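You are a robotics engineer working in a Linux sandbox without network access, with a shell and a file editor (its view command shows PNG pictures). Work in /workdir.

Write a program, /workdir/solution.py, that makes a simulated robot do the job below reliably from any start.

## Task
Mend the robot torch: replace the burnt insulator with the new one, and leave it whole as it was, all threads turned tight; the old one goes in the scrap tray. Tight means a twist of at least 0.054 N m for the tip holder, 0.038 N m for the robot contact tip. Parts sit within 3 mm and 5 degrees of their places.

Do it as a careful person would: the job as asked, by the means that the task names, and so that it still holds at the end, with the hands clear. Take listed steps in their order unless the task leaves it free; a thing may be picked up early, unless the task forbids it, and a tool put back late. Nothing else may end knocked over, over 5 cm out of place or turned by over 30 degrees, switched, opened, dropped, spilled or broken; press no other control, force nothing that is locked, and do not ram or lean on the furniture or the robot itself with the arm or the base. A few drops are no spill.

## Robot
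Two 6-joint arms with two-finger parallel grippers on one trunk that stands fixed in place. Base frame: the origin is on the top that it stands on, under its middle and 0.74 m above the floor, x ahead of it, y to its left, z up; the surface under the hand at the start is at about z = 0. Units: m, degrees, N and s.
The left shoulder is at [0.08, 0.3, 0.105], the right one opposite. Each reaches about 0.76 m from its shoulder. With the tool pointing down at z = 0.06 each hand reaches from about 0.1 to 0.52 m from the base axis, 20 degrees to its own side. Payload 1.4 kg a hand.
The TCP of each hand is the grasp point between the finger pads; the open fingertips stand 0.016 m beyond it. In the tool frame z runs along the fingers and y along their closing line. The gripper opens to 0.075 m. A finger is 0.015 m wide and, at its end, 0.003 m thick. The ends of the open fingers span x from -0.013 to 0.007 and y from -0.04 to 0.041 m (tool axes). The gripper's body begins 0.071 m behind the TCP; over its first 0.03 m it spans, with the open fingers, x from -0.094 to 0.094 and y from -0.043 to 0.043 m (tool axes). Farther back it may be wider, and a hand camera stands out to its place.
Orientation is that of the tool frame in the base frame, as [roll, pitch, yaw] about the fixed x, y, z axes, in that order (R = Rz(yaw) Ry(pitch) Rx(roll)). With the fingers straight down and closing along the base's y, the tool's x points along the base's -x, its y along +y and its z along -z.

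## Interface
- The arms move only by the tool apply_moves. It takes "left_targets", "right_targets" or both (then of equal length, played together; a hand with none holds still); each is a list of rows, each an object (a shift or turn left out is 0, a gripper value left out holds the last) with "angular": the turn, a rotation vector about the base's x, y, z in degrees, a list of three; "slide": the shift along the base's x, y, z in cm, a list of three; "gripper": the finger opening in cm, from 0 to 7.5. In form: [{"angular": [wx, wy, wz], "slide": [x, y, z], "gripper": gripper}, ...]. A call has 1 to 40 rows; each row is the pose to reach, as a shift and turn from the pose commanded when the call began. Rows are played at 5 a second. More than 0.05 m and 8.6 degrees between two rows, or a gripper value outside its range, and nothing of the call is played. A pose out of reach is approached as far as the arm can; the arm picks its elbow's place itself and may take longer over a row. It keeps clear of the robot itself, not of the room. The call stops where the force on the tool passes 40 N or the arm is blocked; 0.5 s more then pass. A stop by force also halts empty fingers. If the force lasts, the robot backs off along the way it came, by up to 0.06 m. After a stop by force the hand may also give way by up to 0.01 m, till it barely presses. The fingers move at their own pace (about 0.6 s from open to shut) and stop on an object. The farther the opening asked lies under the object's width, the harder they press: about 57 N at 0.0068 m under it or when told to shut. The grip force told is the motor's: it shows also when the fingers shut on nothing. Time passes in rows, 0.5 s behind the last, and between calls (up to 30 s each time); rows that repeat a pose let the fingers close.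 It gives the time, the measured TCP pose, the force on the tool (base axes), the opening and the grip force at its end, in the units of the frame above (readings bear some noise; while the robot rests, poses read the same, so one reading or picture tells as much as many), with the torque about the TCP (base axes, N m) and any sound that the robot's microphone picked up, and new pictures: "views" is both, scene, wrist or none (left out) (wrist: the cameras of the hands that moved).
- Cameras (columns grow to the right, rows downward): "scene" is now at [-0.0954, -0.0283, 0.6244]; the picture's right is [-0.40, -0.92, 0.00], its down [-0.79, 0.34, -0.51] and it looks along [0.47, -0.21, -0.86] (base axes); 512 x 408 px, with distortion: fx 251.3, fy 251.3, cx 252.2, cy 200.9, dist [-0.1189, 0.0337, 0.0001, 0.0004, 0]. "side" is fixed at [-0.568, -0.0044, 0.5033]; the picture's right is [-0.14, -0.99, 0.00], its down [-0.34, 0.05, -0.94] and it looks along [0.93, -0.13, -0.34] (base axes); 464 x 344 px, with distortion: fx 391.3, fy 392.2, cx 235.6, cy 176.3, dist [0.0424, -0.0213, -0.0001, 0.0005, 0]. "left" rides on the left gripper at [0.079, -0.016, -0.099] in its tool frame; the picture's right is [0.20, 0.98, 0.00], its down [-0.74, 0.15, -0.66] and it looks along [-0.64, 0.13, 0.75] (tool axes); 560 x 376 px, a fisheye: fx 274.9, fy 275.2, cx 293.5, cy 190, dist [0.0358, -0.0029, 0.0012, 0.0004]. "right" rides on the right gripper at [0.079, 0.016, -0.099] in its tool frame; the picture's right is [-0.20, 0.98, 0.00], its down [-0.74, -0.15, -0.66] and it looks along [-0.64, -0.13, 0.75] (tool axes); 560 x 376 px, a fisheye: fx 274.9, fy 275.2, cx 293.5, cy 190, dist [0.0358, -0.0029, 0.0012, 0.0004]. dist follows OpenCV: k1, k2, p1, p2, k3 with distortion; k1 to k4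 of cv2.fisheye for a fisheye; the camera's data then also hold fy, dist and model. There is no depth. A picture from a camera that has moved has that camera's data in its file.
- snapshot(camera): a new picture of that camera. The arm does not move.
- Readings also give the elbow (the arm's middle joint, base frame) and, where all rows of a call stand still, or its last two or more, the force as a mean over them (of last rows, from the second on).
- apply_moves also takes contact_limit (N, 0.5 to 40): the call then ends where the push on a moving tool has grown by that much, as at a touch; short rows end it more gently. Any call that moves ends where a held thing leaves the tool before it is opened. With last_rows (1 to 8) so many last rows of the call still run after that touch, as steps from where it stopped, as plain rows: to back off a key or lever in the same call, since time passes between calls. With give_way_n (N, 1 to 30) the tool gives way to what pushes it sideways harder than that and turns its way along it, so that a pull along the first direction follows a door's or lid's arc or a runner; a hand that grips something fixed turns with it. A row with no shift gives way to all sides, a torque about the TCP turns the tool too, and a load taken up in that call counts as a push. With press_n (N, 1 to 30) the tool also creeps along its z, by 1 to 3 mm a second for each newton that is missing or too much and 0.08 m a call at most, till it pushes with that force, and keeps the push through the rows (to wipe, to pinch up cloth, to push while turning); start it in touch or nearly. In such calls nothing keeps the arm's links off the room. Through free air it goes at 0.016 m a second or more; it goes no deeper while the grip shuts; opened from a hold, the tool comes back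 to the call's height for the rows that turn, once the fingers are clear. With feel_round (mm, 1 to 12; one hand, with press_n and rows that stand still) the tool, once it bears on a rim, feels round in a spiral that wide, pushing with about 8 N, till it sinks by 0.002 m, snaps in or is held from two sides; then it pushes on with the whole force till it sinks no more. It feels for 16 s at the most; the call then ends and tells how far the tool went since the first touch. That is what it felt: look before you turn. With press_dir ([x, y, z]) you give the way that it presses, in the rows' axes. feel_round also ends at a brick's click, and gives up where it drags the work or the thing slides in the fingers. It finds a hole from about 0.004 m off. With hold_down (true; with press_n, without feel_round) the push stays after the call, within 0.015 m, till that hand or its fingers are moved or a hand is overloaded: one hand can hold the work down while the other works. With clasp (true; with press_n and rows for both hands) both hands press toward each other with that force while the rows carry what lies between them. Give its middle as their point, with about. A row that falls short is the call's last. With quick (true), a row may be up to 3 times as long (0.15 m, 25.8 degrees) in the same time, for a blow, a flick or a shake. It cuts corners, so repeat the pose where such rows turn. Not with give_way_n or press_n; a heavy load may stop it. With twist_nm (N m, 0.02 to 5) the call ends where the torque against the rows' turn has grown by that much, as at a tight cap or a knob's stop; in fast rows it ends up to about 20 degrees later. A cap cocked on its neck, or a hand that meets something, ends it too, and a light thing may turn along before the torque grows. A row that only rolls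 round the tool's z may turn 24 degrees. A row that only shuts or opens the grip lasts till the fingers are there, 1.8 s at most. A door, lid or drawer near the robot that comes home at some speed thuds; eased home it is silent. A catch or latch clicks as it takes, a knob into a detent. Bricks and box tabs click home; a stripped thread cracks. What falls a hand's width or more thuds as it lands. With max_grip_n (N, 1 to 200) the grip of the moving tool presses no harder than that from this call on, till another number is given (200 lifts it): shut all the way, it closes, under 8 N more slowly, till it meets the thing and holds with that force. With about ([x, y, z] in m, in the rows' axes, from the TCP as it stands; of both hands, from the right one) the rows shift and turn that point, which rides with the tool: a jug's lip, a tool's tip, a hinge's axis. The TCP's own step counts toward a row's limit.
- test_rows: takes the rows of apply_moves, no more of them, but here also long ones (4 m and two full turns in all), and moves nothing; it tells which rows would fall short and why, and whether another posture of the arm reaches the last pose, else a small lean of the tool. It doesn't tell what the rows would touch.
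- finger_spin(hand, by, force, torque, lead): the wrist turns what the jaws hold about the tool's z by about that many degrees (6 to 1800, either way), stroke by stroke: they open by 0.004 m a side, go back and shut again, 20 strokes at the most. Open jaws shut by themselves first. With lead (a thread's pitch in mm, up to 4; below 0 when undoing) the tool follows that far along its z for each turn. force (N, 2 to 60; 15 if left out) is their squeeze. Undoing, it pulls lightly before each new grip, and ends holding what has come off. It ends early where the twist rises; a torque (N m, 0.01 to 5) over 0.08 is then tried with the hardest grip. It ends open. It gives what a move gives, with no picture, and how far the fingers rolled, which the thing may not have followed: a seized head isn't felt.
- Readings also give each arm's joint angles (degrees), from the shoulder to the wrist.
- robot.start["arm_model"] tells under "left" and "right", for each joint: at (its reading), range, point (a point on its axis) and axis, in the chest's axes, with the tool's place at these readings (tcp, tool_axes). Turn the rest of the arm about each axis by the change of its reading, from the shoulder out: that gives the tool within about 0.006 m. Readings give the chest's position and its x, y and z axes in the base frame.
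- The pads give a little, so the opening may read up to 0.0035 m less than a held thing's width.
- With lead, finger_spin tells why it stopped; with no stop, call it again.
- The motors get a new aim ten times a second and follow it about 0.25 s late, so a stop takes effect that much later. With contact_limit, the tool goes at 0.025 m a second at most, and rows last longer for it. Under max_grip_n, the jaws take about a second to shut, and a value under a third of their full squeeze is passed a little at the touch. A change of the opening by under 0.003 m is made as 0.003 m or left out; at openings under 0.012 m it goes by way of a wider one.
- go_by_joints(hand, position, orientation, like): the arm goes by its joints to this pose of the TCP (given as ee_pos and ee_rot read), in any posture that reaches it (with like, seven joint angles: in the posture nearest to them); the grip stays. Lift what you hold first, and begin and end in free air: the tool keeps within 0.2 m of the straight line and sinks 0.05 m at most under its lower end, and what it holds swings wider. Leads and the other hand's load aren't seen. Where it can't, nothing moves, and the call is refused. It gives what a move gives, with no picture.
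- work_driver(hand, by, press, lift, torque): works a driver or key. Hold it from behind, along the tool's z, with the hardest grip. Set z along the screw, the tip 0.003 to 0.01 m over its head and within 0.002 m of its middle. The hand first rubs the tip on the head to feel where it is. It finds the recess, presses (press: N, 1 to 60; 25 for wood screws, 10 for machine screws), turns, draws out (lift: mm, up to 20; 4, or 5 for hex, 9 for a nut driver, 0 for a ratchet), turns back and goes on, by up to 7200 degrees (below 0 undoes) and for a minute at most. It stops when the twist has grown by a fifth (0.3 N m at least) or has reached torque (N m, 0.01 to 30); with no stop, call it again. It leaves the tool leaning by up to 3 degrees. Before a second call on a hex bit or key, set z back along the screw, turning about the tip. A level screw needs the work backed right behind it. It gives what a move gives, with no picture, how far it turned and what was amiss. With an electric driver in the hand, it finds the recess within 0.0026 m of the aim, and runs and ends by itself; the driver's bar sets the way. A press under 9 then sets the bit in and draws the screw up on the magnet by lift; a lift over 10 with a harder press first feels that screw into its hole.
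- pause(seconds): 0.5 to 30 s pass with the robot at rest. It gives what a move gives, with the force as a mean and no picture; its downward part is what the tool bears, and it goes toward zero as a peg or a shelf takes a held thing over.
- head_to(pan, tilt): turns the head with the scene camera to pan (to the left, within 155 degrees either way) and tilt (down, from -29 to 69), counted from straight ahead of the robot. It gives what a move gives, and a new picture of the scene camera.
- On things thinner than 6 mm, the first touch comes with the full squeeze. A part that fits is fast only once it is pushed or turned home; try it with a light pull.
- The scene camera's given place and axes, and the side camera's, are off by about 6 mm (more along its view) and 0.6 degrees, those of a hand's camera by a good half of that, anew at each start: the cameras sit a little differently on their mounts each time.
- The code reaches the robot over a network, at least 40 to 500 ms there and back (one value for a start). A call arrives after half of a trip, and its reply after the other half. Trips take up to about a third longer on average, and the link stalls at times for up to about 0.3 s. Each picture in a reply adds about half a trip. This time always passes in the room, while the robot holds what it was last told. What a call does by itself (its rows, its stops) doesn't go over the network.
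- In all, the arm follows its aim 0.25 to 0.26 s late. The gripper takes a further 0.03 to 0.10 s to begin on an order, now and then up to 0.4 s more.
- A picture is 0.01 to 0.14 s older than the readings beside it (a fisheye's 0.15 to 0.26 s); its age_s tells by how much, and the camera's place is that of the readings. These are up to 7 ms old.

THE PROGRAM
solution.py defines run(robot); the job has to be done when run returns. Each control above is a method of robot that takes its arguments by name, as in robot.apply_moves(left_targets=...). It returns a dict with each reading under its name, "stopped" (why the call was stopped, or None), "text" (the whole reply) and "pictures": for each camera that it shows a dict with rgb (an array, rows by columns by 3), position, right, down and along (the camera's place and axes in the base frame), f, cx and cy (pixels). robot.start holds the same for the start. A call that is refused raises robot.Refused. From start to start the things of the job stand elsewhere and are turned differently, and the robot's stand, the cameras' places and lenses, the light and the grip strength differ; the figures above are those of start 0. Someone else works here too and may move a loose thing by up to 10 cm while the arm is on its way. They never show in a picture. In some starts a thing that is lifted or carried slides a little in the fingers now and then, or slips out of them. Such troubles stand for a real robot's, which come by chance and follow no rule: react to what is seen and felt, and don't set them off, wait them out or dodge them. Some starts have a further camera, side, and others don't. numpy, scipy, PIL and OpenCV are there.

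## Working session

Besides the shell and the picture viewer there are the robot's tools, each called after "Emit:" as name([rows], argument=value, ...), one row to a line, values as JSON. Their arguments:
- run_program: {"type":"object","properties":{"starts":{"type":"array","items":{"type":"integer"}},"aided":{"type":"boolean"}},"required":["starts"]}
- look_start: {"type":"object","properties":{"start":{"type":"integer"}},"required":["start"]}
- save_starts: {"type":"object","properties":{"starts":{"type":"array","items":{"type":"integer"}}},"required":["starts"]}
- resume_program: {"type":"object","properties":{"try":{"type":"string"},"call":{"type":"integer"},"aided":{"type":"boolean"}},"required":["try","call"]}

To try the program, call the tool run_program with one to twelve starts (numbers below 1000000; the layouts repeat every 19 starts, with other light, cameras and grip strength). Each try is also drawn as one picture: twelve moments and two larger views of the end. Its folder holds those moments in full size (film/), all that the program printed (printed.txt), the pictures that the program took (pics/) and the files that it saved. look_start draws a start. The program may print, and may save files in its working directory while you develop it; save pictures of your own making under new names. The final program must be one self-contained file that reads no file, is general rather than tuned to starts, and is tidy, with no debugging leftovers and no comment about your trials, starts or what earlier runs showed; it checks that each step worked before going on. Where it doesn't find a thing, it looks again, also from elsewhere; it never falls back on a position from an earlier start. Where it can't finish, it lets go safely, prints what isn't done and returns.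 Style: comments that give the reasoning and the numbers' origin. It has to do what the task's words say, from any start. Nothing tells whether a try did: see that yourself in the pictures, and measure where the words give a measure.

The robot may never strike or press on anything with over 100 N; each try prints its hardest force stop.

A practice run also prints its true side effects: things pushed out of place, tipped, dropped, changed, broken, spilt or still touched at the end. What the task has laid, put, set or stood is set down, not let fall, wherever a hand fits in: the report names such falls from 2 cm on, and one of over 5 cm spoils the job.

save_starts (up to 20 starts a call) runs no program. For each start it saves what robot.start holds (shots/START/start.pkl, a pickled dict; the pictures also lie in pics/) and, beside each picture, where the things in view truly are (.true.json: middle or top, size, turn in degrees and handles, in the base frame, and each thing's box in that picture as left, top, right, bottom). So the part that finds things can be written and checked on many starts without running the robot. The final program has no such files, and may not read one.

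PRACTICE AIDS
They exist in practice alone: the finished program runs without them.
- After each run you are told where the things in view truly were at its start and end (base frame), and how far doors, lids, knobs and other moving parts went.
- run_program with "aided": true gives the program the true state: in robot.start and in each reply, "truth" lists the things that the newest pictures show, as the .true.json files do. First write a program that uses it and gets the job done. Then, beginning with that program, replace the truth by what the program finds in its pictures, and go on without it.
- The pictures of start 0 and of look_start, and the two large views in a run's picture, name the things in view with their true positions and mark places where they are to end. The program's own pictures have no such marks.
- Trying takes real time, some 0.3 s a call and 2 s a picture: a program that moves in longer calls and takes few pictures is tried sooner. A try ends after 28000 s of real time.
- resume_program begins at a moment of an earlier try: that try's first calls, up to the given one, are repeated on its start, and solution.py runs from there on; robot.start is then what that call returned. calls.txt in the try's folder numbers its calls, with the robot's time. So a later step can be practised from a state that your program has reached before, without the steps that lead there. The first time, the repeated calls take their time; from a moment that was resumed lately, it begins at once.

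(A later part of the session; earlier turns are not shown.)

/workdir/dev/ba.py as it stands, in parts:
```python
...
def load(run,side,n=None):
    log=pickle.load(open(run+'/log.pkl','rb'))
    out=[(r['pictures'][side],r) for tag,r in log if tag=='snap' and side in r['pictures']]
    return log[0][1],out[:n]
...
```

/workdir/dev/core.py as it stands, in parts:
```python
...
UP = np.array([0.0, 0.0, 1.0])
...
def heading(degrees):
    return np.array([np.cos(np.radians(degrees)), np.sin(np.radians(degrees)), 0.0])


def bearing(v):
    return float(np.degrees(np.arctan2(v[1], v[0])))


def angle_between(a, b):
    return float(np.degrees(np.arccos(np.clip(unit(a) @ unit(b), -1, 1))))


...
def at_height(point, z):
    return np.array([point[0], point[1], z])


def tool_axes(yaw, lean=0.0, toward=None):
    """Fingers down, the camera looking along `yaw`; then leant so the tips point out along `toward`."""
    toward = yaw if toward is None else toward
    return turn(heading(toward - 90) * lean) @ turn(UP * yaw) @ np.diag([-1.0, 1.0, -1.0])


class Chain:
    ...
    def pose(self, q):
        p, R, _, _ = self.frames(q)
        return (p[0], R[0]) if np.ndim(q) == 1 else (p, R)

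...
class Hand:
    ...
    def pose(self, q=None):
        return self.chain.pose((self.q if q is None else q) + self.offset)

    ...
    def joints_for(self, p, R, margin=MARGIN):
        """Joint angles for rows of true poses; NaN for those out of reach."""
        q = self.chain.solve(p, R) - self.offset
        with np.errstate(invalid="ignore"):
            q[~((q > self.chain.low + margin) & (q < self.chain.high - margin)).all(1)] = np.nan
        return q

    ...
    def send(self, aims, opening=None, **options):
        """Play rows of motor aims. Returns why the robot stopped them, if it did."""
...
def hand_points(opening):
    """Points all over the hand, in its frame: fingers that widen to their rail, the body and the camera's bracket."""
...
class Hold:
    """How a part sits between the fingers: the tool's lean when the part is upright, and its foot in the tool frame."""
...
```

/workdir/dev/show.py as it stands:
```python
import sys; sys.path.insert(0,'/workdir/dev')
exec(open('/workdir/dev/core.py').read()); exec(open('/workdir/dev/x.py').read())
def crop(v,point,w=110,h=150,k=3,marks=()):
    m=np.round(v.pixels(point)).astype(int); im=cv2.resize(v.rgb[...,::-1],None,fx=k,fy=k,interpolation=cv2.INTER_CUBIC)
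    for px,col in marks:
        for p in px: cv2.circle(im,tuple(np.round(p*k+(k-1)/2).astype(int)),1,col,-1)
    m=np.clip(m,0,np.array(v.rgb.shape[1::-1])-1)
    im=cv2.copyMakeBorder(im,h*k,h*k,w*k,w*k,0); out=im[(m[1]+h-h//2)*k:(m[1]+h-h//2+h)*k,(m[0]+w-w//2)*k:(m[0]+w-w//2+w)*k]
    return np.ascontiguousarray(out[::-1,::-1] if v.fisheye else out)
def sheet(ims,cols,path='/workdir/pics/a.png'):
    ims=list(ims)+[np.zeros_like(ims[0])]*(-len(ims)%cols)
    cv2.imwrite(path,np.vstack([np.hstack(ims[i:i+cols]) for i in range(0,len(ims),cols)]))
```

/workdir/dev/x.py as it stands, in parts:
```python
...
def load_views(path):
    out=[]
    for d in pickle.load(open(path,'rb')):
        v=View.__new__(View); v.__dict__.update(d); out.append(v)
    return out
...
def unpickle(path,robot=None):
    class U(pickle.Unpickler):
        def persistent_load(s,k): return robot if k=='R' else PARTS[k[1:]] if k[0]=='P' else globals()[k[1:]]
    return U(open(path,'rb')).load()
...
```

```bash
cd /workdir && for s in 8888 23456 123457; do echo "== $s"; grep -v "^  File" runs/019_start$s/log.txt | cut -c1-175 | grep -v "let go" ; done; for s in 1016 2041 5666 10450 54321; do echo "== $s"; grep -E "hold|insert" runs/019_start$s/log.txt | grep -v grip | grep '\[' | sed -E 's/\+-\[[^]]*\]//; s/foot.*\*//' | cut -c1-120; done
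```

```text
== 8888
0 find the torch and the parts (call 0, real 0s)
  [27|43s] offset [ 0.    1.15 -0.65  2.06  0.09 -0.85] mount [-2.8  -2.25 -2.96  0.01 -0.41 -0.03] torch [ 289.18 -180.7     0.  ] [0.299, -0.182, 0.095] cloud 105
1 take off the nozzle (call 27, real 97s)
  [35|62s] grip nozzle w=26.1 lean 9.9 yaw -0 dfoot [-0.28  0.   -0.76] at [ 289.07 -180.47   48.  ]
    ![36] t=64.6 ['heard: pop']
  [39|74s] hold nozzle x=[ 0.02 -0.08 -0.92 -0.03] +-[0.67 0.68 0.69] share 0.90 foot [ 223.73 -309.09   36.9 ] *[0.235, -0.309, 0.083] y-76.0 t0
2 take off the diffuser (call 45, real 162s)
  [51|96s] grip diffuser w=18.8 lean 6.2 yaw -0 dfoot [0.23 0.   0.12] at [ 289.03 -180.39   94.  ]
  [54|103s] hold diffuser x=[-0.86 -0.6  -2.2  -0.04] +-[0.85 0.61 1.12] share 0.81 foot [344.01 -68.91  42.51] *[0.354, -0.07, 0.052] y-82.0 t0
3 unscrew the tip holder (call 60, real 210s)
  [102|238s] unscrewed flats 44.9 w=15.8 dfoot [ 0.    0.   -0.38]
  [108|254s] hold tip holder x=[ 0.76 -0.53 -1.31  0.09] +-[1.47 0.79 1.8 ] share 0.78 foot [370.94 -70.22  31.65] *[0.382, -0.072, 0.052] y21.0 t0
  [117|267s] inserted round 0 dz=-0.4 dxy=[-0.87 -0.19]
4 put the burnt insulator in the tray (call 120, real 450s)
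  [125|281s] grip burnt insulator w=18.8 lean 6.1 yaw 0 dfoot [-0.17  0.    1.12] at [ 288.95 -180.24   70.  ]
  [130|290s] hold burnt insulator x=[-1.48 -0.56 -2.57 -0.03] +-[0.98 0.71 1.49] share 0.67 foot [ 355.93 -406.67   48.27] *[0.366, -0.404, 0.054] y-92.0 t1
5 fit the new insulator (call 135, real 487s)
Traceback (most recent call last):
<run_path>.Trouble: the new insulator was not found

>>> Stopped: the new insulator was not found. Not done: fit the new insulator; screw in the tip holder; tighten the contact tip; fit the diffuser; push on the nozzle.
end real 534s
== 23456
0 find the torch and the parts (call 0, real 0s)
  [27|46s] offset [-0.    0.17 -0.12 -1.57 -0.45 -3.69] mount [ 1.58 -0.84 -1.9  -0.18  0.03 -0.14] torch [ 343.57 -211.32    0.  ] [0.334, -0.217, 0.095] cloud 150
1 take off the nozzle (call 27, real 99s)
  [30|60s] grip nozzle w=26.9 lean 13.9 yaw 0 dfoot [ 0.53  0.   -0.18] at [ 343.56 -211.27   48.  ]
    ![32] t=66.2 ['heard: pop']
  [34|71s] hold nozzle x=[-0.45  0.71  0.81 -0.73] +-[0.76 0.81 1.49] share 0.21 foot [ 245.41 -120.97   38.79] *[0.238, -0.128, 0.063] y-20.0 t9
>>> the nozzle did not stay standing; trying again
Traceback (most recent call last):
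<run_path>.Trouble: the nozzle was not found

>>> Stopped: the nozzle was not found. Not done: take off the nozzle; take off the diffuser; unscrew the tip holder; put the burnt insulator in the tray; fit the new insulator
end real 278s
== 123457
0 find the torch and the parts (call 0, real 0s)
  [27|48s] offset [-0.    0.2   0.16 -0.43 -0.77 -2.44] mount [ 0.44 -0.27  0.39 -0.29 -0.05 -0.06] torch [395.07 272.13   0.  ] [0.384, 0.267, 0.095] cloud 159
1 take off the nozzle (call 27, real 104s)
  [30|62s] grip nozzle w=26.2 lean 14.1 yaw -0 dfoot [ 0.42  0.   -0.05] at [395.07 272.13  48.  ]
    ![31] t=64.6 ['heard: pop']
  [34|73s] hold nozzle x=[ 0.49 -0.21 -1.49 -0.02] +-[0.58 0.68 0.74] share 0.92 foot [354.72 399.77  37.19] *[0.344, 0.395, 0.084] y-111.0 t1
2 take off the diffuser (call 40, real 164s)
  [45|95s] grip diffuser w=19.1 lean 5.9 yaw -0 dfoot [-0.33  0.    0.55] at [395.03 271.72  94.  ]
  [48|104s] hold diffuser x=[ 0.13 -0.67 -1.61  0.08] +-[0.76 0.6  1.08] share 0.86 foot [382.75 145.3   40.72] *[0.372, 0.14, 0.05] y-155.0 t1
3 unscrew the tip holder (call 54, real 213s)
  [96|247s] unscrewed flats 14.5 w=15.6 dfoot [ 0.    0.   -0.18]
  [102|263s] hold tip holder x=[ 0.66  0.12 -1.35  0.07] +-[1.35 0.7  1.66] share 0.74 foot [406.15 134.96  30.9 ] *[0.394, 0.13, 0.051] y-57.0 t1
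  [112|279s] inserted round 0 dz=0.1 dxy=[ 0.14 -0.79]
4 put the burnt insulator in the tray (call 115, real 458s)
  [121|296s] grip burnt insulator w=19.1 lean 5.9 yaw -0 dfoot [-0.81  0.    0.62] at [395.03 271.71  70.  ]
  [126|315s] hold burnt insulator x=[-1.04 -0.43 -2.23  0.04] +-[0.93 0.74 1.45] share 0.53 foot [226.48 332.41  49.35] *[0.215, 0.325, 0.056] y-73.0 t0
5 fit the new insulator (call 131, real 508s)
  [142|359s] grip new insulator w=19.1 lean 6.0 yaw -105 dfoot [-0.2   0.   -0.12] at [248.32 197.16   0.09]
  [145|368s] hold new insulator x=[-0.18 -0.59 -2.25 -0.04] +-[0.85 0.72 1.36] share 0.80 foot [395.41 271.15  93.53] *[0.385, 0.266, 0.1] y52.0 t1
  [152|379s] inserted round 0 dz=-0.6 dxy=[-0.1  -0.13]
  [155|383s] seat new insulator dz=-0.2 share 0.65 colour 0.95 *[0.384, 0.267, 0.076] y52.0 t0
6 screw in the tip holder (call 155, real 569s)
  [165|404s] grip tip holder w=15.9 lean -0.1 yaw -0 dfoot [-0.64  0.    0.84] at [405.8  136.89   8.97]
  [168|413s] hold tip holder x=[ 1.38 -0.16  0.85  0.01] +-[1.82 0.96 2.6 ] share 0.21 foot [396.15 271.95  97.72] *[0.385, 0.268, 0.102] y42.0 t1
  [184|454s] hold tip holder x=[0. 0. 0. 0.] +-[3. 1. 3.] share 0.00 foot [394.5  271.49  88.97] *[0.384, 0.267, 0.097] y35.0 t0
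  [200|496s] hold tip holder x=[ 0.45 -0.05  0.26  0.01] +-[2.2  0.97 2.76] share 0.07 foot [394.44 270.42  88.98] *[0.384, 0.267, 0.097] y34.0 t0
  [216|536s] hold tip holder x=[-0.05  0.01 -0.03 -0.  ] +-[2.82 0.99 2.94] share 0.00 foot [394.48 271.28  88.87] *[0.384, 0.267, 0.097] y33.0 t0
  [232|577s] hold tip holder x=[0. 0. 0. 0.] +-[3. 1. 3.] share 0.00 foot [394.39 271.88  89.07] *[0.384, 0.267, 0.097] y33.0 t0
>>> the tip holder did not go in; trying again
Traceback (most recent call last):
<run_path>.Astray: the tip holder did not go in

>>> Stopped: the tip holder did not go in. Not done: screw in the tip holder; tighten the contact tip; fit the diffuser; push on the nozzle.
    ![247] t=618.9 ['stopped in row 14 (left hand): the held thing left the tool; the commanded pose is now the measured one']
>>> The hand could not be cleared: the tip holder left the fingers.
end real 1035s
== 1016
  [36|75s] hold nozzle x=[ 0.4   0.14 -1.49 -0.05]  share 0.92 [0.177, -0.184, 0.088] y40.0 t1
  [51|107s] hold diffuser x=[-0.26 -0.68 -2.3  -0.06]  share 0.88 [0.416, -0.214, 0.05] y-43.0 t0
  [100|246s] hold tip holder x=[ 0.82 -0.54 -1.15  0.06]  share 0.72 [0.442, -0.2, 0.05] y-136.0 t0
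  [107|258s] inserted round 0 dz=0.0 dxy=[ 0.97 -0.15]
  [118|280s] hold burnt insulator x=[-0.91 -0.49 -2.11 -0.02]  share 0.62 [0.443, -0.436, 0.052] y-91.0 t1
  [136|322s] hold new insulator x=[-0.37 -0.47 -1.56  0.05]  share 0.77 [0.299, -0.18, 0.098] y80.0 t0
  [148|357s] hold new insulator x=[-0.14 -0.21 -0.68  0.08]  share 0.77 [0.299, -0.181, 0.096] y80.0 t1
  [154|367s] inserted round 1 dz=-0.1 dxy=[-0.44 -0.02]
  [170|399s] hold tip holder x=[ 1.38 -0.11 -1.56 -0.05]  share 0.64 [0.299, -0.18, 0.11] y-39.0 t1
  [177|410s] inserted round 0 dz=-0.7 dxy=[-0.73 -0.21]
  [214|538s] seat tip holder dz=-0.8 share 0.70 colour 0.95 *[0.299, -0.182, 0.093] y-39.0 t0
  [232|579s] hold diffuser x=[-0.13 -0.86 -2.02 -0.07]  share 0.88 [0.299, -0.18, 0.159] y-46.0 t0
  [240|593s] inserted round 0 dz=-0.3 dxy=[-0.09 -0.05]
  [254|628s] hold nozzle x=[-0.16  0.1  -0.07  0.01]  share 0.90 [0.299, -0.181, 0.194] y-32.0 t1
  [263|648s] inserted round 0 dz=-1.0 dxy=[ 0.44 -0.36]
== 2041
  [34|63s] hold nozzle x=[-0.17 -0.07 -0.15  0.04]  share 0.92 [0.338, 0.08, 0.086] y-135.0 t0
  [47|88s] hold diffuser x=[-0.83 -0.12 -1.97  0.04]  share 0.80 [0.415, 0.257, 0.052] y-135.0 t0
  [96|217s] hold tip holder x=[ 1.14 -0.46 -1.91  0.08]  share 0.80 [0.438, 0.246, 0.051] y141.0 t1
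  [105|229s] inserted round 0 dz=-0.6 dxy=[-0.11  0.38]
  [119|258s] hold burnt insulator x=[-1.56 -0.44 -2.29  0.03]  share 0.76 [0.149, 0.143, 0.055] y-174.0 t0
  [136|301s] hold new insulator x=[ 0.46  0.07 -1.65  0.04]  share 0.46 [0.313, 0.197, 0.098] y-69.0 t2
  [143|311s] inserted round 0 dz=0.5 dxy=[ 0.32 -0.37]
  [157|336s] hold tip holder x=[ 0.28  0.41 -0.22 -0.19]  share 0.78 [0.314, 0.195, 0.108] y-148.0 t0
  [162|343s] inserted round 0 dz=0.3 dxy=[-0.33  0.42]
  [198|466s] seat tip holder dz=-0.3 share 0.82 colour 0.95 *[0.313, 0.196, 0.093] y-149.0 t0
  [216|497s] hold diffuser x=[-0.57 -1.09 -2.05 -0.02]  share 0.85 [0.315, 0.195, 0.157] y-131.0 t0
  [222|508s] inserted round 0 dz=0.1 dxy=[-0.41  0.62]
  [236|534s] hold nozzle x=[ 0.01  0.35 -0.01  0.06]  share 0.90 [0.312, 0.196, 0.196] y-132.0 t0
  [249|557s] inserted round 0 dz=-1.2 dxy=[ 1.47 -0.38]
== 5666
  [34|64s] hold nozzle x=[ 0.5  -0.11 -0.39 -0.08]  share 0.91 [0.174, -0.173, 0.084] y29.0 t0
  [47|90s] hold diffuser x=[-0.36 -0.45 -2.   -0.09]  share 0.79 [0.232, -0.327, 0.049] y-31.0 t0
  [102|246s] hold tip holder x=[ 1.48 -0.63 -1.54 -0.06]  share 0.80 [0.253, -0.31, 0.05] y27.0 t0
  [106|252s] inserted round 0 dz=-0.5 dxy=[ 3.03 -0.02]
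  [120|274s] hold burnt insulator x=[-0.66 -0.26 -1.83 -0.14]  share 0.64 [0.383, -0.119, 0.058] y-41.0 t0
  [138|309s] hold new insulator x=[-0.08 -0.21 -1.74 -0.14]  share 0.71 [0.298, -0.181, 0.096] y-55.0 t0
  [143|316s] inserted round 0 dz=-0.5 dxy=[0.45 0.17]
  [158|350s] hold tip holder x=[ 1.12 -0.33 -2.   -0.06]  share 0.72 [0.298, -0.182, 0.107] y143.0 t0
  [163|357s] inserted round 0 dz=0.4 dxy=[-0.43  0.9 ]
  [200|479s] seat tip holder dz=1.1 share 0.75 colour 0.84 *[0.299, -0.182, 0.093] y143.0 t0
  [220|520s] hold diffuser x=[-0.34 -0.6  -1.52 -0.07]  share 0.88 [0.301, -0.181, 0.159] y-46.0 t0
  [226|530s] inserted round 0 dz=0.1 dxy=[-0.53  0.4 ]
  [240|560s] hold nozzle x=[ 0.86 -0.14 -0.65  0.1 ]  share 0.86 [0.3, -0.181, 0.194] y-46.0 t0
  [253|583s] inserted round 0 dz=-1.2 dxy=[0.8  0.18]
== 10450
  [36|66s] hold nozzle x=[ 0.46  0.13 -0.57  0.09]  share 0.92 [0.417, -0.199, 0.086] y-24.0 t1
  [48|91s] hold diffuser x=[-0.57 -0.37 -2.13 -0.1 ]  share 0.88 [0.256, -0.065, 0.049] y-21.0 t0
  [97|219s] hold tip holder x=[ 1.03 -0.42 -1.31  0.01]  share 0.78 [0.269, -0.047, 0.049] y-99.0 t1
  [105|230s] inserted round 0 dz=-0.2 dxy=[-0.23 -0.36]
  [116|250s] hold burnt insulator x=[-0.9  -0.48 -2.28 -0.05]  share 0.58 [0.371, -0.349, 0.056] y-82.0 t0
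  [133|298s] hold new insulator x=[-0.1  -0.36 -1.7   0.01]  share 0.67 [0.3, -0.181, 0.097] y172.0 t0
  [137|305s] inserted round 0 dz=-0.1 dxy=[-0.11 -0.15]
  [151|331s] hold tip holder x=[ 0.61  0.67 -0.13  0.15]  share 0.82 [0.301, -0.182, 0.109] y-37.0 t0
  [155|337s] inserted round 0 dz=-0.4 dxy=[-0.41 -0.  ]
  [192|460s] seat tip holder dz=-0.1 share 0.72 colour 0.89 *[0.299, -0.182, 0.093] y-38.0 t0
  [210|492s] hold diffuser x=[-2.62 -0.38 -2.48 -0.09]  share 0.82 [0.302, -0.183, 0.154] y-47.0 t1
  [219|507s] inserted round 0 dz=2.2 dxy=[-0.18 -0.12]
  [233|533s] hold nozzle x=[ 0.8   0.34 -0.53  0.11]  share 0.88 [0.3, -0.181, 0.195] y-46.0 t0
  [244|554s] inserted round 0 dz=-1.0 dxy=[0.75 0.27]
== 54321
  [36|66s] hold nozzle x=[ 0.19 -0.08 -1.29  0.06]  share 0.92 [0.416, -0.198, 0.084] y-25.0 t1
  [49|91s] hold diffuser x=[-0.27 -0.61 -1.9  -0.06]  share 0.85 [0.254, -0.065, 0.052] y-23.0 t0
  [98|221s] hold tip holder x=[ 1.04 -0.18 -1.6   0.01]  share 0.71 [0.27, -0.044, 0.052] y-98.0 t0
  [106|232s] inserted round 0 dz=-0.5 dxy=[1.95 1.56]
  [117|251s] hold burnt insulator x=[-1.23 -0.48 -2.17 -0.11]  share 0.72 [0.368, -0.347, 0.055] y-82.0 t0
  [137|303s] hold new insulator x=[-0.13 -0.46 -1.33  0.15]  share 0.61 [0.301, -0.181, 0.096] y173.0 t0
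  [149|336s] hold new insulator x=[-0.35 -0.66  3.23  0.03]  share 0.71 [0.3, -0.181, 0.097] y173.0 t7
  [155|348s] inserted round 1 dz=-1.3 dxy=[-1.19 -0.03]
  [169|374s] hold tip holder x=[ 1.34  0.27 -1.07  0.15]  share 0.80 [0.298, -0.181, 0.109] y-38.0 t1
  [174|381s] inserted round 0 dz=-0.3 dxy=[-0.41 -0.62]
  [210|506s] seat tip holder dz=0.2 share 0.75 colour 0.95 *[0.299, -0.182, 0.093] y-38.0 t0
  [228|538s] hold diffuser x=[-0.68 -0.74 -2.63 -0.02]  share 0.83 [0.3, -0.18, 0.158] y-47.0 t0
  [235|550s] inserted round 0 dz=0.5 dxy=[ 0.1  -0.52]
  [251|579s] hold nozzle x=[ 0.43  0.48 -0.01 -0.04]  share 0.87 [0.3, -0.181, 0.195] y-46.0 t0
  [262|600s] inserted round 0 dz=-1.6 dxy=[1.17 1.25]
```

```bash
cd /workdir && cat > dev/t22.py <<'E'
exec(open('/workdir/dev/show.py').read())
ims=[]
for s,n in ((3307,162),(3307,242),(7013,99),(7013,101),(123457,168),(23456,34),(10450,210),(54321,149)):
    V=load_views(f'/workdir/runs/019_start{s}/all.views'); v=min(V,key=lambda v:abs(v.n-n))
    ims.append(crop(v,v.tool_p+v.tool_R@[0,0,0.012],150,230,2)); print(s,v.n,'w %.1f'%(v.width*1000))
sheet(ims,4)
for s,a,b in ((3307,158,164),(7013,94,103),(4512,90,95),(123457,164,170),(23456,29,38),(1029,30,36)):
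    L=pickle.load(open(f'/workdir/runs/019_start{s}/send.pkl','rb'))
    print(s,' '.join(f"[{e['n']} t{e['t']:.1f} z{e['p'][2]*1000:.0f} w{e['w']*1000:.1f}]" for e in L if a<=e['n']<=b))
E
python3 dev/t22.py
```

```text
3307 162 w 11.5
3307 242 w 11.7
7013 99 w 10.9
7013 101 w 10.9
123457 168 w 11.5
23456 34 w 26.5
10450 210 w 18.7
54321 149 w 19.2
3307 [158 t333.0 z37 w30.8] [159 t334.5 z37 w16.0] [160 t336.6 z53 w11.5] [161 t343.4 z126 w11.5] [162 t344.1 z126 w11.5] [163 t345.8 z123 w11.5] [164 t346.9 z122 w11.5]
7013 [94 t250.5 z110 w15.8] [95 t252.3 z117 w15.8] [96 t257.4 z65 w10.9] [97 t258.5 z65 w10.9] [98 t262.6 z64 w10.9] [99 t263.6 z64 w10.9] [100 t267.2 z65 w10.9] [101 t268.3 z65 w10.9] [102 t270.5 z62 w10.9] [103 t272.0 z61 w10.9]
4512 [90 t210.1 z105 w15.5] [91 t211.8 z110 w15.5] [92 t213.2 z115 w15.5] [93 t217.9 z111 w0.0] [94 t220.6 z116 w30.9] [95 t222.6 z101 w30.9]
123457 [164 t402.2 z38 w31.0] [165 t404.1 z38 w15.9] [166 t406.4 z55 w11.5] [167 t412.0 z127 w11.5] [168 t413.0 z127 w11.5] [169 t415.0 z126 w11.5] [170 t416.4 z126 w11.5]
23456 [29 t58.3 z108 w41.1] [30 t59.9 z108 w26.9] [31 t62.8 z135 w26.5] [32 t66.2 z205 w26.5] [33 t70.4 z99 w26.5] [34 t71.4 z99 w26.5] [35 t73.4 z84 w26.2] [36 t75.6 z80 w26.5] [37 t80.4 z74 w26.5] [38 t81.5 z55 w40.5]
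1029 [30 t54.8 z108 w40.8] [31 t55.9 z109 w26.4] [32 t58.7 z134 w26.0] [33 t62.0 z205 w26.0] [34 t66.2 z99 w26.0] [35 t67.2 z99 w26.0] [36 t69.0 z78 w26.0]
```

View /workdir/pics/a.png

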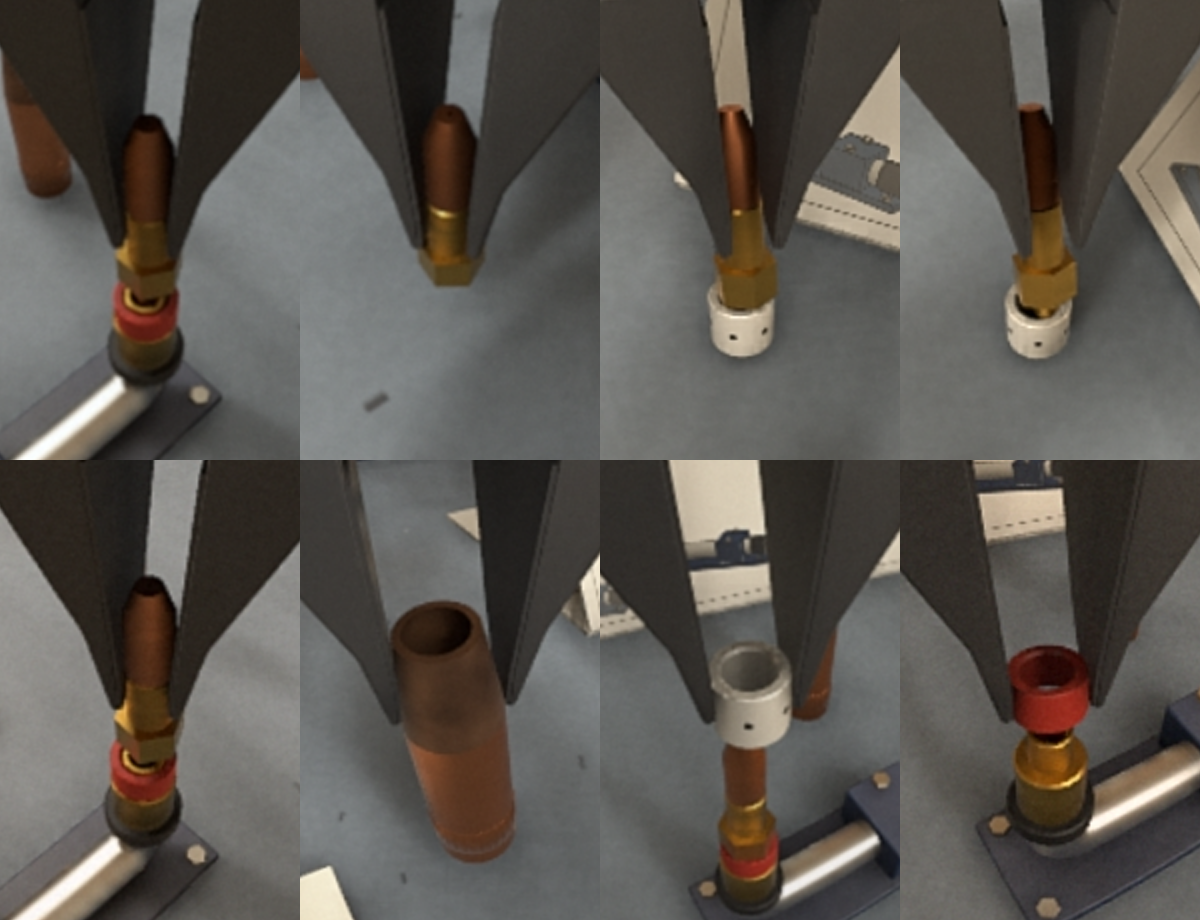

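```bash
cd /workdir && cat > dev/t23.py <<'E'
exec(open('/workdir/dev/show.py').read())
def hist(run,a,b,stage,z0):
    L=pickle.load(open(f'/workdir/runs/{run}/send.pkl','rb'))
    n,st=unpickle(f'/workdir/runs/{run}/{stage}.ck'); T=st['torch']; h=st['hand']
    v=[v for v in load_views(f'/workdir/runs/{run}/all.views') if v.stage==stage and v.held][0]; f=v.held[2]
    out=[]
    for e in L:
        if a<=e['n']<=b:
            p,R=h.pose(e['q']); pa,Ra=h.pose(e['aim']-e['sag']); yaw=bearing(R[:,1])-90; A=np.array([heading(yaw),heading(yaw+90),UP])
            d=A@(p+R@f-at_height(T,z0))*1000; da=A@(pa+Ra@f-at_height(T,z0))*1000
            if da[2]<0: out.append(f"{e['n']}:({d[0]:.1f},{d[1]:.1f},{d[2]:.1f}|{da[2]:.0f} t{angle_between(R[:,2],Ra[:,2]):.1f})")
    print(run,' '.join(out))
hist('019_start1029',137,160,5,.082); hist('019_start1016',137,154,5,.082); hist('019_start54321',138,155,5,.082)
hist('019_start3307',141,147,5,.082);hist('019_start2041',137,143,5,.082);hist('019_start123457',146,152,5,.082)
hist('018_start9',130,188,5,.082);hist('018_start12',139,165,5,.082);hist('018_start4',136,158,5,.082)
hist('019_start1029',256,267,9,.056);hist('019_start1016',255,263,9,.056);hist('018_start12',267,278,9,.056)
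E
python3 dev/t23.py
```

```text
019_start1029 139:(2.0,-0.0,0.5|-6 t0.7) 140:(1.9,-0.1,0.5|-6 t0.7) 141:(2.0,0.6,0.5|-6 t0.8) 142:(2.1,-0.4,0.5|-6 t0.7) 143:(2.2,0.3,0.5|-6 t0.7) 144:(2.5,0.5,0.4|-6 t0.9) 145:(2.9,0.1,0.3|-6 t1.0) 152:(1.6,-0.1,-0.8|-6 t0.5) 153:(1.8,0.1,-1.3|-6 t0.9) 154:(1.4,-0.5,-1.1|-6 t0.8) 155:(1.0,0.1,-1.2|-6 t0.4) 156:(1.0,-0.5,-1.2|-6 t0.9) 157:(-0.5,-0.5,-5.9|-6 t0.3) 158:(-0.9,0.1,-10.2|-15 t0.1) 159:(-1.2,0.4,-13.2|-18 t0.1) 160:(-1.2,0.4,-13.1|-15 t0.1)
019_start1016 140:(1.3,0.0,0.0|-6 t0.4) 141:(1.3,0.5,-0.0|-6 t0.9) 142:(1.3,-0.2,-0.1|-6 t0.8) 143:(1.4,-0.0,-0.0|-6 t0.6) 144:(1.4,-0.1,-0.2|-6 t0.7) 145:(1.5,0.3,-0.1|-6 t0.8) 146:(1.7,-0.4,-0.1|-6 t0.6) 152:(-0.2,-0.0,-4.8|-6 t0.1) 153:(-0.3,0.1,-12.1|-15 t0.1) 154:(-0.4,0.2,-12.0|-14 t0.1)
019_start54321 141:(1.6,0.1,-0.5|-6 t0.6) 142:(1.6,0.4,-0.7|-6 t0.8) 143:(1.8,-0.2,-0.7|-6 t0.6) 144:(1.9,-0.0,-0.7|-6 t1.0) 145:(2.3,-0.2,-0.7|-6 t0.9) 146:(2.3,-0.2,-0.6|-6 t0.8) 147:(2.5,-0.1,-0.6|-6 t1.0) 152:(1.6,0.2,-1.7|-6 t0.3) 153:(-0.2,0.5,-3.9|-6 t0.1) 154:(-1.0,0.6,-13.3|-15 t0.2) 155:(-1.1,0.5,-13.1|-15 t0.1)
019_start3307 144:(0.8,0.0,-4.8|-6 t0.1) 145:(1.8,-0.0,-10.5|-15 t0.2) 146:(1.9,-0.2,-11.0|-18 t0.6) 147:(1.9,-0.1,-10.7|-13 t0.5)
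019_start2041 141:(0.2,0.4,-5.5|-6 t0.1) 142:(0.5,0.7,-11.5|-15 t0.1) 143:(0.4,-0.2,-11.5|-13 t0.3)
019_start123457 150:(0.0,-0.0,-5.6|-6 t0.0) 151:(-0.1,-0.1,-12.6|-15 t0.0) 152:(-0.1,-0.1,-12.6|-14 t0.0)
018_start9 132:(1.2,0.9,0.0|-6 t0.6) 136:(2.0,-0.1,0.0|-6 t0.6) 140:(2.8,-0.2,-0.1|-6 t0.5) 143:(2.3,0.7,0.1|-6 t0.6) 148:(0.6,0.9,0.1|-6 t0.6) 153:(1.0,0.3,0.1|-6 t0.7) 157:(1.6,-1.0,-0.2|-6 t0.8) 160:(3.3,-1.3,0.2|-6 t0.7) 165:(4.5,1.0,0.1|-6 t0.7) 170:(2.8,1.6,-0.2|-6 t0.3) 175:(1.8,2.4,-0.0|-6 t0.3) 178:(1.7,2.4,-0.3|-6 t0.8) 183:(-0.7,0.6,-0.2|-6 t0.3) 186:(-1.2,-0.0,-5.1|-6 t0.4) 187:(-1.0,0.0,-12.3|-15 t0.4) 188:(-1.2,0.0,-12.2|-14 t0.1)
018_start12 143:(2.1,-0.4,0.3|-6 t0.5) 149:(1.3,0.1,0.3|-6 t0.6) 152:(2.7,0.3,-0.1|-6 t0.6) 155:(1.7,1.3,0.1|-6 t0.4) 158:(1.0,1.3,0.2|-6 t0.6) 163:(-0.3,0.1,-3.0|-6 t0.2) 164:(-0.0,-0.3,-11.7|-15 t0.2) 165:(0.3,-0.4,-12.1|-13 t0.2)
018_start4 142:(2.0,-0.2,-0.9|-6 t0.4) 144:(1.9,-0.2,-0.9|-6 t0.5) 148:(1.7,-0.1,-1.0|-6 t0.2) 153:(1.9,1.1,-1.0|-6 t0.4) 156:(0.3,0.8,-4.9|-6 t0.4) 157:(0.4,0.8,-12.3|-15 t0.5) 158:(0.4,0.8,-12.3|-14 t0.3)
019_start1029 262:(1.2,0.3,-0.5|-8 t0.6) 263:(4.4,0.2,-1.8|-18 t1.8) 264:(5.2,0.1,-2.5|-25 t2.6) 265:(6.3,0.2,-3.0|-32 t3.4) 266:(6.8,-0.3,-4.5|-38 t4.0) 267:(3.1,-0.2,-2.8|-6 t0.2)
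019_start1016 259:(0.1,-0.6,-0.7|-8 t0.5) 260:(0.5,-0.8,-2.7|-18 t1.1) 261:(2.2,-0.4,-8.1|-25 t2.0) 262:(2.5,-0.3,-9.0|-32 t2.3) 263:(0.2,-0.5,-8.1|-10 t0.1)
018_start12 274:(0.7,-0.7,0.1|-8 t0.9) 275:(1.7,-0.8,-2.1|-18 t1.6) 276:(3.5,-1.3,-3.1|-25 t2.3) 277:(4.6,-1.2,-8.6|-32 t2.7) 278:(3.0,-0.4,-7.4|-10 t0.5)
```

```bash
cd /workdir && cat > dev/t24.py <<'E'
exec(open('/workdir/dev/show.py').read())
n,st=unpickle('/workdir/runs/018_start0/1.ck'); h=st['hand']; h.offset=np.zeros(6)
print(h.chain.low,h.chain.high)
leans=np.arange(-70,91,5.0)
for z in (0.012,0.06,0.12):
  print('pinch z',z)
  for yaw in (0,30,60,90,110,135,160,180):
    row=[]
    for r in (0.16,0.2,0.25,0.3,0.35,0.4,0.45,0.5,0.55):
        R=np.array([tool_axes(yaw,l) for l in leans]); p=h.chain.foot+[r,0,z]-R@Hold.PINCH
        ok=np.isfinite(h.joints_for(p,R)[:,0])
        row.append('%4d..%-3d'%(leans[ok].min(),leans[ok].max()) if ok.any() else '    -    ')
    print('%4d'%yaw,' '.join(row))
P=hand_points(0.03); body=P[P[:,2]<-0.015]
for l in range(-60,91,10): print(l,'%.0f'%(((body-Hold.PINCH)@tool_axes(0,l).T)[:,2].min()*1000),end='; ')
E
python3 dev/t24.py
```

```text
[-148.  -88.    2.  -88.    2. -118.] [173. 118. 175.  88. 178. 118.]
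pinch z 0.012
   0  -45..50   -40..55   -30..55   -25..60   -15..75    -5..80     0..80    10..85    20..90 
  30  -50..65   -45..85   -35..65   -25..75   -20..80   -10..80     0..85    10..90    25..90 
  60  -65..50   -55..60   -50..70   -40..80   -30..85   -20..85    -5..90    10..90    30..90 
  90  -70..30   -70..35   -70..40   -70..45   -65..50   -55..50   -45..50     0..10      -    
 110  -70..15   -70..15   -70..20   -70..20   -70..20   -70..20   -70..20   -70..5    -70..-25
 135  -70..-5   -70..-10  -70..-20  -70..-25  -50..-45     -         -         -         -    
 160  -70..-30     -         -         -         -         -         -         -         -    
 180     -         -         -         -         -         -         -         -         -    
pinch z 0.06
   0  -30..55   -25..60   -20..65   -15..70   -10..80     0..85     5..85    15..90    25..90 
  30  -35..65   -30..85   -25..75   -15..80   -10..85    -5..85     5..90    15..90    30..90 
  60  -50..50   -45..60   -35..70   -30..80   -20..85   -10..85     5..90    20..90    40..90 
  90  -70..30   -70..35   -65..40   -60..45   -55..50   -50..45   -30..30      -         -    
 110  -70..15   -70..15   -70..20   -70..20   -70..20   -70..20   -70..10   -70..-10  -70..-40
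 135  -70..-5   -70..-10  -70..-20  -70..-25  -50..-50     -         -         -         -    
 160  -70..-30  -55..-50     -         -         -         -         -         -         -    
 180     -         -         -         -         -         -         -         -         -    
pinch z 0.12
   0  -10..60   -10..70    -5..80    -5..80     0..90     5..90    15..90    20..90    30..90 
  30  -10..65   -10..85   -10..85    -5..90     0..90     5..90    15..90    25..90    35..90 
  60  -15..45   -15..60   -15..70   -10..80     0..85     5..85    20..90    35..90    50..90 
  90  -25..15   -35..25   -40..30   -40..35   -35..30      -         -         -         -    
 110  -45..5    -65..10   -70..15   -70..15   -70..10   -70..0    -70..-15  -70..-30  -70..-65
 135  -70..-5   -70..-10  -70..-20  -70..-30     -         -         -         -         -    
 160  -40..-35  -70..-55     -         -         -         -         -         -         -    
 180     -         -         -         -         -         -         -         -         -    
-60 -46; -50 -27; -40 -7; -30 10; -20 19; -10 28; 0 36; 10 34; 20 31; 30 24; 40 3; 50 -19; 60 -40; 70 -60; 80 -83; 90 -104; 
```

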